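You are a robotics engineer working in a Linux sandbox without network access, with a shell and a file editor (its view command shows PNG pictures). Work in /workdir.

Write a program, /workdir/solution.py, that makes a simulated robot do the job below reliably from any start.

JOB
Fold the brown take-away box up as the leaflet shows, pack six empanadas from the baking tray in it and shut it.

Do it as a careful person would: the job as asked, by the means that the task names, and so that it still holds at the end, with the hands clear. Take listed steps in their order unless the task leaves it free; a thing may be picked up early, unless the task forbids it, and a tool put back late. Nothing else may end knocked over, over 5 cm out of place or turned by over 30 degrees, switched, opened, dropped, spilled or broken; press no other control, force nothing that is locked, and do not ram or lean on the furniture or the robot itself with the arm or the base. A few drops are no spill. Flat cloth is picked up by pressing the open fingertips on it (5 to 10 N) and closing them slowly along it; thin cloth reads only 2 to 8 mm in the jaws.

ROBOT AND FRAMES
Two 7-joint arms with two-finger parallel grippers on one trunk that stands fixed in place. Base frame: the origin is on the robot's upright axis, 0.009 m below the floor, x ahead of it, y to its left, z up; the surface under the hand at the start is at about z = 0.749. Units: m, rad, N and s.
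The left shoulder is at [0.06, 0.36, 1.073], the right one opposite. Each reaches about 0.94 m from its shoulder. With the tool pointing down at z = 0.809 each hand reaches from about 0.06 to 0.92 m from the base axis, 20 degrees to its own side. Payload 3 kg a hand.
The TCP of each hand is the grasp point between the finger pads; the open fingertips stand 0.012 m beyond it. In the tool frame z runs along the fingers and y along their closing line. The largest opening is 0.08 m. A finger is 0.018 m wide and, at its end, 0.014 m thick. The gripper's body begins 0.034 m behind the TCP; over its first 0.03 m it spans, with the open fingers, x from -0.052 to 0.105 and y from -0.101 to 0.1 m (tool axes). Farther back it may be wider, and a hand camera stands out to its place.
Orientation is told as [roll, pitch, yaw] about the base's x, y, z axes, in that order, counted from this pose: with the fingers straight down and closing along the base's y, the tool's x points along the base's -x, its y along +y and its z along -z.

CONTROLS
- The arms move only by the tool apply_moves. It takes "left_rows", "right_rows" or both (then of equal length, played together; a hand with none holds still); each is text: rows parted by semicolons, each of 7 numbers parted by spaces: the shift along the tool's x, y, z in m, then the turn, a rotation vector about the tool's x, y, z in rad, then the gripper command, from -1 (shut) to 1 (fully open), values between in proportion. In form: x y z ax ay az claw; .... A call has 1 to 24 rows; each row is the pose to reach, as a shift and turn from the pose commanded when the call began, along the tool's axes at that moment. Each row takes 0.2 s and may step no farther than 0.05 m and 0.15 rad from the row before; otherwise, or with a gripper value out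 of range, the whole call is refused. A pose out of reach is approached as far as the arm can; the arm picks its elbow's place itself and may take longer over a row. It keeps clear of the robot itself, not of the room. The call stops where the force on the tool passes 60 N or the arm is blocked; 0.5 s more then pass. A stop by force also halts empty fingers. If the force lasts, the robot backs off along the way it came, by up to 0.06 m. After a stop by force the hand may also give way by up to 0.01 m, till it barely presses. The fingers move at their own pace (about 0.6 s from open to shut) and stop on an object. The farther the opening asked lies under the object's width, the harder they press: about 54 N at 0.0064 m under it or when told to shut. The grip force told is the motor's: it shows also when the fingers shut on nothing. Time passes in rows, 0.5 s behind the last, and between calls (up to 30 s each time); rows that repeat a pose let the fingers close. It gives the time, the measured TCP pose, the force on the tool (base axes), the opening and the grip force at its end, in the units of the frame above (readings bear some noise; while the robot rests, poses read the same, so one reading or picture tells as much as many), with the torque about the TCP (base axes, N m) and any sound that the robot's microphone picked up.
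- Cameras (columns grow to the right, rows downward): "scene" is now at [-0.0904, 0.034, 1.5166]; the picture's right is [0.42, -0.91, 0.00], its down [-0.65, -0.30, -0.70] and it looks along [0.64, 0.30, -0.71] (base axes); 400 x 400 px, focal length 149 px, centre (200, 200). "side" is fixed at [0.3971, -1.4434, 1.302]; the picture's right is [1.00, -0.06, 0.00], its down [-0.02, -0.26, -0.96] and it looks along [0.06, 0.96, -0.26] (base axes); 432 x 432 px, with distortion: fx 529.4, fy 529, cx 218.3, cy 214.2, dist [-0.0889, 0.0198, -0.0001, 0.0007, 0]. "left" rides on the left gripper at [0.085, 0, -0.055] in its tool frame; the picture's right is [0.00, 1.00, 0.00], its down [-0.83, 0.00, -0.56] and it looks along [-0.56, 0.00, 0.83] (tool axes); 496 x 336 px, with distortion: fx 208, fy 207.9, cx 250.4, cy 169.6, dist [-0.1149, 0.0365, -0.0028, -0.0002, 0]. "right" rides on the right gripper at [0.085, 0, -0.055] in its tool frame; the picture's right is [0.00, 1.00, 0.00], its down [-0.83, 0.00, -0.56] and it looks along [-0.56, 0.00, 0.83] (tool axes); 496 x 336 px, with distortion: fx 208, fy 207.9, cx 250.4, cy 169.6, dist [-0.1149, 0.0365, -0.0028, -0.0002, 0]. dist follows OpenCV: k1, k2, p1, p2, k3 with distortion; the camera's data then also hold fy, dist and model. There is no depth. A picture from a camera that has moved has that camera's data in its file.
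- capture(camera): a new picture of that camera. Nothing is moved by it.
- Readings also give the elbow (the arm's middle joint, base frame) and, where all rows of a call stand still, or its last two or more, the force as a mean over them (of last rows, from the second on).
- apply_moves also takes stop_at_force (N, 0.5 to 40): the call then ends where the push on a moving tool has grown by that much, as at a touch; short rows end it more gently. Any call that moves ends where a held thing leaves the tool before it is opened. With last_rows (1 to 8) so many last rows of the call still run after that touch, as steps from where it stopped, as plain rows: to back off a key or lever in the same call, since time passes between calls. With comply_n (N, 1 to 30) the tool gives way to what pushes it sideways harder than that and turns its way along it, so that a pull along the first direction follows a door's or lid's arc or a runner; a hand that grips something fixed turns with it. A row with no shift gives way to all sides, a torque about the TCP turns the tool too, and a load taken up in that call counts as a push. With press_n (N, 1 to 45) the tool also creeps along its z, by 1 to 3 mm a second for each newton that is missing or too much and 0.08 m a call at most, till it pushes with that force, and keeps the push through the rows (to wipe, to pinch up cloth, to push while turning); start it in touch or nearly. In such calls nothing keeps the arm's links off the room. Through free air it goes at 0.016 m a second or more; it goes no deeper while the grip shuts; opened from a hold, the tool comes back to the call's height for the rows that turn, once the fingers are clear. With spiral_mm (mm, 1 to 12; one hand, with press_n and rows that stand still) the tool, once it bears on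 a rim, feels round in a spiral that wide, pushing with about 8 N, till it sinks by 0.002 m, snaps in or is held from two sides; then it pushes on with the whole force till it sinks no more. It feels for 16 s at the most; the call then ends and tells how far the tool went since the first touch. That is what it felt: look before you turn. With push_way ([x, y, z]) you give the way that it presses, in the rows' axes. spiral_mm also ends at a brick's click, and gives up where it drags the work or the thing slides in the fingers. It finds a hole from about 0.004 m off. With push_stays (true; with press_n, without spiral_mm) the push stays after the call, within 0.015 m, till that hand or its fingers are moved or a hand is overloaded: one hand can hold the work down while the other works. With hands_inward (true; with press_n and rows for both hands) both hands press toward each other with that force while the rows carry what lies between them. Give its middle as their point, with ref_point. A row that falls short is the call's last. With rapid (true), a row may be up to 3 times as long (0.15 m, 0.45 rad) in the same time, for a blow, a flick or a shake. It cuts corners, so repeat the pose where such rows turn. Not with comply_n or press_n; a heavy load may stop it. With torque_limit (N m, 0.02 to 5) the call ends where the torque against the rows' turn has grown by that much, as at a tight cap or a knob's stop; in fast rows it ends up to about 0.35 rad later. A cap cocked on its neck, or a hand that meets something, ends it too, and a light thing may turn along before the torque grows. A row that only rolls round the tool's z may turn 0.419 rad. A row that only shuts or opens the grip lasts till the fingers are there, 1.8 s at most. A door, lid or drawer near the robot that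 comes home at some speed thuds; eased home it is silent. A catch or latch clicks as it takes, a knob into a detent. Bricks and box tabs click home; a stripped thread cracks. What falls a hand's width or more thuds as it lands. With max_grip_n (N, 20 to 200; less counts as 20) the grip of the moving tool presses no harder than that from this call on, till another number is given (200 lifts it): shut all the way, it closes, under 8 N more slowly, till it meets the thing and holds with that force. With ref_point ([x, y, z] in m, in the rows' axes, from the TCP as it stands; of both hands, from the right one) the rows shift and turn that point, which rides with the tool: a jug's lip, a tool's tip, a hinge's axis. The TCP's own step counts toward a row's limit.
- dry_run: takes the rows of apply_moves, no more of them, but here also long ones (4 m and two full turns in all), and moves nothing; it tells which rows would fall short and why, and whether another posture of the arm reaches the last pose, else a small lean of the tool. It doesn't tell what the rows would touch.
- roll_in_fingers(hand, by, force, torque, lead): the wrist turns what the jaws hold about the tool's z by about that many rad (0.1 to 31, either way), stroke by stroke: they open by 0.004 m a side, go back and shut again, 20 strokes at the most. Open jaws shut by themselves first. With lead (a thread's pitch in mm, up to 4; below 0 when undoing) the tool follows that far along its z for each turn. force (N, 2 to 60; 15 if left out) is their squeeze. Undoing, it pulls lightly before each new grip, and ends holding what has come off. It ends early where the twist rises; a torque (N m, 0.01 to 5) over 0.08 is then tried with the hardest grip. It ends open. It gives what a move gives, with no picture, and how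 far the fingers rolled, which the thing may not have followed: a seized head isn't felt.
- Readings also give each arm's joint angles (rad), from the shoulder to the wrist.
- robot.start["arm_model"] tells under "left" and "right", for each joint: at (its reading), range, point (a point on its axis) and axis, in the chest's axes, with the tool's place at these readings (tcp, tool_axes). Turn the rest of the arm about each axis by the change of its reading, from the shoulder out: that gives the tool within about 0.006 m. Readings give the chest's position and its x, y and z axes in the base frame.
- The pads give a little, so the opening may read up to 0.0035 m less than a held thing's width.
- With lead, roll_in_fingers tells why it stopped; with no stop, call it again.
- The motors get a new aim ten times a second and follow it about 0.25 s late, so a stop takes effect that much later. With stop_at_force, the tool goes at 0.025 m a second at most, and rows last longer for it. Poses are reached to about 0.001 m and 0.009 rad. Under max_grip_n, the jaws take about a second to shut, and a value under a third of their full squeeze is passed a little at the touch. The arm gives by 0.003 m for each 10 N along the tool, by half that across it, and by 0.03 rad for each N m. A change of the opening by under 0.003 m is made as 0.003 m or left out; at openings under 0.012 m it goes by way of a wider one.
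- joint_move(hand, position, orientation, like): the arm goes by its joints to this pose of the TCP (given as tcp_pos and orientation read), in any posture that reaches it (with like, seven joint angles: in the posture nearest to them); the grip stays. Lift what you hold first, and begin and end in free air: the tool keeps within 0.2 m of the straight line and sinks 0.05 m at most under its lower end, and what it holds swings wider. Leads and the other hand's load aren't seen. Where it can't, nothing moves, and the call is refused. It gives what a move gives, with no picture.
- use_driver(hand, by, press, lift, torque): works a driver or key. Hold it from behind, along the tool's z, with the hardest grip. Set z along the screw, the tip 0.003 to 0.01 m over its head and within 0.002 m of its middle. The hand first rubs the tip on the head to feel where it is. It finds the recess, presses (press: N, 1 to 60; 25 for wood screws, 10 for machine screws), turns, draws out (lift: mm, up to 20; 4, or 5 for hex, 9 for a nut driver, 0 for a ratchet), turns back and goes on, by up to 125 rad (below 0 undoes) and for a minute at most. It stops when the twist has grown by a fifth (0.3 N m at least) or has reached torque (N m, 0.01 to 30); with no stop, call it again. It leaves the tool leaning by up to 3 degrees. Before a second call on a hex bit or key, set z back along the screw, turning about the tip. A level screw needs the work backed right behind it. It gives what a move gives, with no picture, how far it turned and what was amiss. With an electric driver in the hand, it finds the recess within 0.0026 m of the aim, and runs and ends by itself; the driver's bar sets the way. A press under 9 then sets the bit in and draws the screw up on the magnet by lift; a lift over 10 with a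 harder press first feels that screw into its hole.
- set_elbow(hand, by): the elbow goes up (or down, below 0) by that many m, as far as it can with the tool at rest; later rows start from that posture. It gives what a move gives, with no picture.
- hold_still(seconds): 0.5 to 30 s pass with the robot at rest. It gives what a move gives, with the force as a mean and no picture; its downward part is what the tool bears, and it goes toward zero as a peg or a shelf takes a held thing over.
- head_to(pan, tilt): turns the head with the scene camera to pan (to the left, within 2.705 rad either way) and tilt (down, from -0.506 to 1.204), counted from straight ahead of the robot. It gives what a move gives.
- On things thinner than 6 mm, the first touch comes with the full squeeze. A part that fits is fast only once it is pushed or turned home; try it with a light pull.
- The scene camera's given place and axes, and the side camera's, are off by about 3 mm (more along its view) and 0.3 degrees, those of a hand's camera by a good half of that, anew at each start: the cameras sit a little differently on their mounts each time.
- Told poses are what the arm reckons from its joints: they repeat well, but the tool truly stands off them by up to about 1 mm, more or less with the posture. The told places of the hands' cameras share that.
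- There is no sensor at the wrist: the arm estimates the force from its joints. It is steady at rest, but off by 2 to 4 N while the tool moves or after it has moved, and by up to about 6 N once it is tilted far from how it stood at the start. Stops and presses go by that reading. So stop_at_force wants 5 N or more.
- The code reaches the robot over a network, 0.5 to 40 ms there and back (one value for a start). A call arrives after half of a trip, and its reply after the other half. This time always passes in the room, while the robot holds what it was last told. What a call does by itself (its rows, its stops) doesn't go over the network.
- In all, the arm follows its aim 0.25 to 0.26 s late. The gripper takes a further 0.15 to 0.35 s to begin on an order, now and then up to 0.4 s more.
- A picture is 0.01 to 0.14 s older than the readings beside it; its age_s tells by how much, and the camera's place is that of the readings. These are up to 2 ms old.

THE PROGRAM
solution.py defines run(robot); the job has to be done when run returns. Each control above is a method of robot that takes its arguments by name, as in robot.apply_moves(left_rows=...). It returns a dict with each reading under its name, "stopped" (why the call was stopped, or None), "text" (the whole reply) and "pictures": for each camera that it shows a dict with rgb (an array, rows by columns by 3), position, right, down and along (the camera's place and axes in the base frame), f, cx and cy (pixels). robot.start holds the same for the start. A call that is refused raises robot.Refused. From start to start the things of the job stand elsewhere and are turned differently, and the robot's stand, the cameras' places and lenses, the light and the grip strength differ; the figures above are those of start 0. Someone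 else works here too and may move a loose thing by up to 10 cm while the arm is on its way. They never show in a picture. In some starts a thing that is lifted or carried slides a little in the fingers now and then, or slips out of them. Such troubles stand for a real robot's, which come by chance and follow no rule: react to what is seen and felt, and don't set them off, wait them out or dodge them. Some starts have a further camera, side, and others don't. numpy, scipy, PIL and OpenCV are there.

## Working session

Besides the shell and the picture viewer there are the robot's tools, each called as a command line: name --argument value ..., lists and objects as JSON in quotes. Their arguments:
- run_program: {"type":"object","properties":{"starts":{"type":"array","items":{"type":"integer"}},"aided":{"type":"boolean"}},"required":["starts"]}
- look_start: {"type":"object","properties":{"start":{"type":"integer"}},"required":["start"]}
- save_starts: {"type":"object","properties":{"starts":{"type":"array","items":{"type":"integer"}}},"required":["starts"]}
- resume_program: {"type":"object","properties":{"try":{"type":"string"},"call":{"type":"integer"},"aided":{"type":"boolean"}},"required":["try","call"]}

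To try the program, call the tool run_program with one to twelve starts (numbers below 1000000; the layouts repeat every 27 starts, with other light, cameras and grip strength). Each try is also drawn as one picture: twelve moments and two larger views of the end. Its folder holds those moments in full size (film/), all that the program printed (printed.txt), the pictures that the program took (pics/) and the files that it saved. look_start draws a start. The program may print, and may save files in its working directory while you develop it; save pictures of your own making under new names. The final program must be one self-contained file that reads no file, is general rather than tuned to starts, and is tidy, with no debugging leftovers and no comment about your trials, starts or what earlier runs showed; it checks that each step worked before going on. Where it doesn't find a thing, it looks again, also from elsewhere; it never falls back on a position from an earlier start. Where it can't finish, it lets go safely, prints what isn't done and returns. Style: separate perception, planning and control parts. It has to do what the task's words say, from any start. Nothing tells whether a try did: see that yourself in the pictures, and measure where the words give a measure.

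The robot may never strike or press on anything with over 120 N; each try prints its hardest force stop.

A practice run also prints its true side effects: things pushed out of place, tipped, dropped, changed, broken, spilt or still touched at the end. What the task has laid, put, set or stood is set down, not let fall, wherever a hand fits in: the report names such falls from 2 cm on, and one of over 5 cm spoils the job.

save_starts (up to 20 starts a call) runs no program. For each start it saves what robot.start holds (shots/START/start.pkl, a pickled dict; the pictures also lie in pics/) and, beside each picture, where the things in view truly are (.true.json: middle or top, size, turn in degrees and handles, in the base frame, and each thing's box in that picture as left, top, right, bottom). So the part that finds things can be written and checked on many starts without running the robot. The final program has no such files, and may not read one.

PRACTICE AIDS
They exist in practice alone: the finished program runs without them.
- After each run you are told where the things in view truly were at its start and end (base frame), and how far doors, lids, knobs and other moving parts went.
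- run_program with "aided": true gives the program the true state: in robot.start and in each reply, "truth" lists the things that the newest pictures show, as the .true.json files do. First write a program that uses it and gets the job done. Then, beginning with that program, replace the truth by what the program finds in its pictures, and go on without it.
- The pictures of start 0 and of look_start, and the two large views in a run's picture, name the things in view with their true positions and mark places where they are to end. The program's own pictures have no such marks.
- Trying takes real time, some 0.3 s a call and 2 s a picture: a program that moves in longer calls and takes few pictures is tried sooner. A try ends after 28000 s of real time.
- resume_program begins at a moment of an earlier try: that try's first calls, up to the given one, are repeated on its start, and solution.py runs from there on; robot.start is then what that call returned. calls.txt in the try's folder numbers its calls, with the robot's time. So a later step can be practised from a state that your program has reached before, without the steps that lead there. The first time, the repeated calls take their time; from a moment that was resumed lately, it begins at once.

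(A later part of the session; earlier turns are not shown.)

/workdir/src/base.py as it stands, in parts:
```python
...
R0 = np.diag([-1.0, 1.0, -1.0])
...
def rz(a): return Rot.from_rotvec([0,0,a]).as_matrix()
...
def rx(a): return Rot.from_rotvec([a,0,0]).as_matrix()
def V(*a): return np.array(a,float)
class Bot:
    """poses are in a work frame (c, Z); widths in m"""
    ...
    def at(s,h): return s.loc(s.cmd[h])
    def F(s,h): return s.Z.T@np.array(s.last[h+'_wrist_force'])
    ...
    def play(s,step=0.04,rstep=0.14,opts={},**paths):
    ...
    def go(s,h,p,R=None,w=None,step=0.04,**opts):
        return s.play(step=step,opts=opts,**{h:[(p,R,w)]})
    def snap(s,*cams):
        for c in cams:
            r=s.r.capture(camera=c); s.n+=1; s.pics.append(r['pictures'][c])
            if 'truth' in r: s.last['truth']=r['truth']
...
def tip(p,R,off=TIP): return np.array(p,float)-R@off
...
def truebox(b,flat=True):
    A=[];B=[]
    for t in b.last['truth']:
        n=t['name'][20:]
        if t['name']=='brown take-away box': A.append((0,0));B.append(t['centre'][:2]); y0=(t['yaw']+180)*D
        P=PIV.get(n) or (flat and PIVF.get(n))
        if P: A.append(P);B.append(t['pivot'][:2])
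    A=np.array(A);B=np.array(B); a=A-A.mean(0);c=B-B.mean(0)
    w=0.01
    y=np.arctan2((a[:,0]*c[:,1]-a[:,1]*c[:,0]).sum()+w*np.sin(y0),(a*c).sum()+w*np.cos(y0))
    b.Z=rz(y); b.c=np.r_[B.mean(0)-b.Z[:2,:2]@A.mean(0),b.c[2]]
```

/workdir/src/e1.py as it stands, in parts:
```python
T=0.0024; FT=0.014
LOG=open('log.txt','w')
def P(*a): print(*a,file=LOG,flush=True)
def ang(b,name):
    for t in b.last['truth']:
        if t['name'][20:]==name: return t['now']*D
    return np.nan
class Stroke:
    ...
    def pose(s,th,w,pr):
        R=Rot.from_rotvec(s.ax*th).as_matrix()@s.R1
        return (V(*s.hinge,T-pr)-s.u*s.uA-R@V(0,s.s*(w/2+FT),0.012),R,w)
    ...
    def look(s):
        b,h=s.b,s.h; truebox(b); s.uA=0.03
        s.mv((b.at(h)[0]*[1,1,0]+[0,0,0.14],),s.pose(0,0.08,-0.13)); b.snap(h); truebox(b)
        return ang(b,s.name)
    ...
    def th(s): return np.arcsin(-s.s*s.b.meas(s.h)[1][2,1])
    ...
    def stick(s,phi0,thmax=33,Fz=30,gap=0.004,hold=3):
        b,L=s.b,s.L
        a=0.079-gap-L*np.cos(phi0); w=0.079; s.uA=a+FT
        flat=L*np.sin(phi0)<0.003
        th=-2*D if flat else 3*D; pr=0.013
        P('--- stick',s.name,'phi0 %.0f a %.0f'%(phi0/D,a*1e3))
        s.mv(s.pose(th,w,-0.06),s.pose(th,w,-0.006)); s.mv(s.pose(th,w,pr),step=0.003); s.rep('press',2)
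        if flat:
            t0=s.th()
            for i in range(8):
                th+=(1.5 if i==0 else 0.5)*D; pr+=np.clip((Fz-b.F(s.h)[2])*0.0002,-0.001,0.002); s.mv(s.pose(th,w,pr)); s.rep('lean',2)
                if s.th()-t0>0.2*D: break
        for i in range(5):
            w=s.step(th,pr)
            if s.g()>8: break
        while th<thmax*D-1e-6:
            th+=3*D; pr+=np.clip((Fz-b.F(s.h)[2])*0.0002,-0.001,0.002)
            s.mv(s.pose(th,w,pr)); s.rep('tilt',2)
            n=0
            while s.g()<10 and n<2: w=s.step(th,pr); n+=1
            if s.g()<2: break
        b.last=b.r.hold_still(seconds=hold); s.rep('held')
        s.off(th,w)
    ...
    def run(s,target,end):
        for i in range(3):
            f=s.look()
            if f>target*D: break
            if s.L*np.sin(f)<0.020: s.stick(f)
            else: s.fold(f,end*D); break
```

```bash
cd /workdir; cat $(ls -d runs/* | tail -1)/log.txt | cut -c1-130 | awk '!/^tilt/ || ++n%3==0'
```

```text
--- stick left side phi0 0 a 23
press th-1.4 phi0 w79.4 g0 Fz28 M0.24 a22 gap5 h0.8 sh0 
lean  th-1.3 phi0 w80.0 g0 Fz25 M0.83 a22 gap6 h0.8 sh0 
lean  th-1.3 phi0 w80.0 g0 Fz26 M1.13 a23 gap5 h0.8 sh1 
lean  th-0.9 phi0 w80.0 g0 Fz27 M1.41 a23 gap5 h0.2 sh1 
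step  th-0.7 phi0 w77.4 g2 Fz26 M1.36 a22 gap3 h0.0 sh1 
step  th-0.8 phi0 w75.0 g4 Fz25 M1.34 a23 gap0 h0.0 sh2 
step  th-0.3 phi1 w74.7 g15 Fz24 M1.15 a23 gap-0 h0.0 sh2 
tilt  th8.1 phi13 w73.9 g11 Fz25 M1.24 a23 gap-0 h-0.2 sh2 
step  th11.5 phi0 w68.2 g0 Fz28 M1.27 a23 gap-5 h-16.6 sh3 
step  th11.6 phi0 w64.5 g0 Fz27 M1.33 a23 gap-8 h-16.9 sh3 
held  th11.6 phi0 w64.5 g0 Fz27 M1.33 a23 gap-8 h-16.9 sh3 
off   th12.6 phi0 w80.0 g0 Fz-1 M0.07 a10 gap38 h-96.1 sh-1 
--- stick left side phi0 0 a 23
press th-1.4 phi0 w79.2 g0 Fz27 M0.14 a22 gap5 h0.7 sh0 
lean  th-1.3 phi0 w80.0 g0 Fz22 M0.95 a23 gap5 h0.7 sh1 
lean  th-1.2 phi0 w80.0 g0 Fz24 M1.16 a23 gap5 h0.6 sh1 
lean  th-1.0 phi0 w80.0 g0 Fz25 M1.25 a23 gap5 h0.3 sh1 
step  th-0.7 phi0 w77.1 g0 Fz25 M1.25 a23 gap2 h-0.2 sh2 
step  th-0.8 phi0 w75.0 g5 Fz24 M1.15 a22 gap1 h0.0 sh2 
step  th-0.3 phi1 w74.9 g16 Fz23 M1.01 a23 gap0 h0.2 sh2 
tilt  th5.4 phi9 w74.6 g13 Fz26 M1.36 a23 gap0 h-0.0 sh2 
step  th8.3 phi0 w68.5 g0 Fz28 M1.29 a23 gap-5 h-12.3 sh3 
step  th8.3 phi0 w65.0 g0 Fz28 M1.22 a22 gap-8 h-12.3 sh3 
held  th8.3 phi0 w65.0 g0 Fz28 M1.20 a22 gap-8 h-12.3 sh3 
off   th9.5 phi0 w79.5 g0 Fz-2 M0.36 a10 gap32 h-93.6 sh-0 
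--- stick left side phi0 0 a 23
press th-1.4 phi0 w79.0 g0 Fz28 M0.11 a22 gap5 h0.6 sh0 
lean  th-1.3 phi0 w79.7 g1 Fz24 M0.76 a22 gap6 h0.7 sh0 
lean  th-1.3 phi0 w79.8 g2 Fz24 M1.00 a22 gap6 h0.7 sh0 
lean  th-0.8 phi0 w79.8 g2 Fz25 M1.23 a22 gap6 h0.1 sh0 
step  th-0.5 phi0 w77.1 g2 Fz26 M1.19 a22 gap3 h-0.3 sh1 
step  th-0.6 phi0 w74.6 g2 Fz25 M1.10 a22 gap0 h-0.1 sh2 
step  th-0.6 phi0 w74.1 g15 Fz24 M1.04 a22 gap-0 h-0.1 sh2 
tilt  th5.4 phi9 w73.8 g13 Fz24 M1.42 a22 gap-0 h-0.1 sh2 
step  th11.6 phi0 w67.4 g0 Fz27 M1.28 a22 gap-4 h-16.6 sh3 
step  th11.6 phi0 w63.8 g0 Fz28 M1.30 a22 gap-8 h-16.6 sh4 
held  th11.6 phi0 w63.8 g0 Fz28 M1.28 a22 gap-8 h-16.6 sh4 
off   th12.7 phi0 w80.0 g0 Fz-1 M0.06 a10 gap38 h-95.9 sh-1 
--- stick right side phi0 0 a 23
press th-1.3 phi0 w80.0 g1 Fz38 M-0.77 a24 gap4 h0.6 sh0 
lean  th-1.3 phi0 w79.5 g0 Fz34 M0.07 a23 gap4 h0.8 sh-2 
lean  th-1.3 phi0 w79.7 g0 Fz26 M0.55 a23 gap4 h0.8 sh-2 
lean  th-1.3 phi0 w79.5 g0 Fz26 M0.82 a24 gap4 h0.6 sh-2 
lean  th-1.2 phi0 w79.5 g0 Fz26 M1.06 a24 gap4 h0.6 sh-2 
lean  th-0.7 phi0 w79.4 g0 Fz26 M1.10 a24 gap3 h-0.2 sh-2 
step  th-1.1 phi0 w76.5 g0 Fz27 M1.04 a24 gap0 h0.4 sh-2 
step  th-0.9 phi0 w76.0 g14 Fz28 M1.04 a24 gap0 h0.5 sh-3 
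tilt  th2.1 phi5 w75.5 g12 Fz27 M1.06 a23 gap0 h0.4 sh-4 
step  th5.4 phi1 w70.1 g0 Fz27 M0.88 a21 gap-2 h-7.7 sh-7 
step  th5.5 phi1 w66.6 g0 Fz28 M0.90 a21 gap-6 h-7.6 sh-6 
held  th5.5 phi1 w66.6 g0 Fz28 M0.93 a21 gap-6 h-7.6 sh-6 
off   th7.9 phi1 w80.0 g0 Fz-1 M-0.17 a6 gap34 h-90.4 sh-4 
--- stick right side phi0 1 a 23
press th-1.3 phi1 w80.0 g0 Fz37 M-0.29 a23 gap5 h1.3 sh-1 
lean  th-1.3 phi1 w79.5 g0 Fz28 M0.61 a24 gap4 h1.4 sh-1 
lean  th-1.2 phi1 w79.5 g0 Fz27 M0.77 a23 gap4 h1.4 sh-2 
lean  th-1.1 phi1 w79.5 g0 Fz26 M1.11 a23 gap4 h1.2 sh-2 
lean  th-0.6 phi1 w79.5 g0 Fz26 M1.14 a23 gap4 h0.6 sh-2 
step  th-0.7 phi1 w76.2 g0 Fz28 M1.31 a23 gap1 h0.4 sh-2 
step  th-0.7 phi1 w74.9 g10 Fz27 M1.25 a22 gap1 h0.7 sh-4 
step  th1.8 phi4 w74.7 g16 Fz28 M1.29 a23 gap0 h0.6 sh-4 
tilt  th4.7 phi9 w73.9 g12 Fz25 M1.17 a22 gap1 h0.6 sh-6 
step  th7.6 phi13 w73.4 g16 Fz29 M1.34 a22 gap0 h0.4 sh-6 
tilt  th13.6 phi22 w72.5 g11 Fz30 M1.07 a22 gap0 h0.3 sh-6 
step  th17.0 phi28 w71.5 g16 Fz33 M1.05 a22 gap0 h0.4 sh-6 
tilt  th22.9 phi38 w69.4 g5 Fz30 M0.91 a23 gap-0 h0.3 sh-6 
step  th23.4 phi39 w69.1 g14 Fz34 M0.68 a23 gap-0 h0.4 sh-6 
step  th26.8 phi44 w67.5 g15 Fz32 M0.57 a23 gap-0 h0.3 sh-6 
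step  th30.1 phi50 w65.8 g14 Fz33 M0.64 a23 gap-0 h0.2 sh-6 
tilt  th33.0 phi54 w64.3 g6 Fz28 M0.45 a24 gap-0 h0.3 sh-6 
step  th33.2 phi55 w63.8 g14 Fz32 M0.13 a24 gap-0 h0.3 sh-6 
held  th33.3 phi55 w63.8 g14 Fz32 M0.12 a24 gap-0 h0.2 sh-6 
off   th34.7 phi28 w80.0 g0 Fz-3 M-0.36 a3 gap75 h-77.8 sh-10 
--- fold right side phi0 28 a 28
press th-0.5 phi28 w79.4 g0 Fz28 M1.13 a28 gap6 h24.5 sh-1 
f54   th15.1 phi51 w66.9 g0 Fz24 M0.99 a28 gap-1 h20.7 sh-2 
f73   th23.8 phi72 w56.3 g0 Fz30 M0.70 a28 gap-3 h22.9 sh-2 
f84   th24.1 phi83 w45.1 g0 Fz31 M0.52 a28 gap-5 h29.1 sh-2 
f98   th24.5 phi99 w34.2 g0 Fz32 M0.32 a27 gap-3 h34.2 sh-2 
f114  th24.9 phi115 w24.3 g0 Fz27 M-0.04 a27 gap2 h35.9 sh-2 
held  th24.6 phi136 w17.8 g0 Fz30 M0.22 a27 gap14 h32.5 sh-2 
back  th24.6 phi79 w53.4 g0 Fz10 M-0.09 a28 gap1 h25.2 sh-5 
off   th25.4 phi79 w79.7 g0 Fz-4 M-0.42 a12 gap74 h-38.2 sh-9 
```

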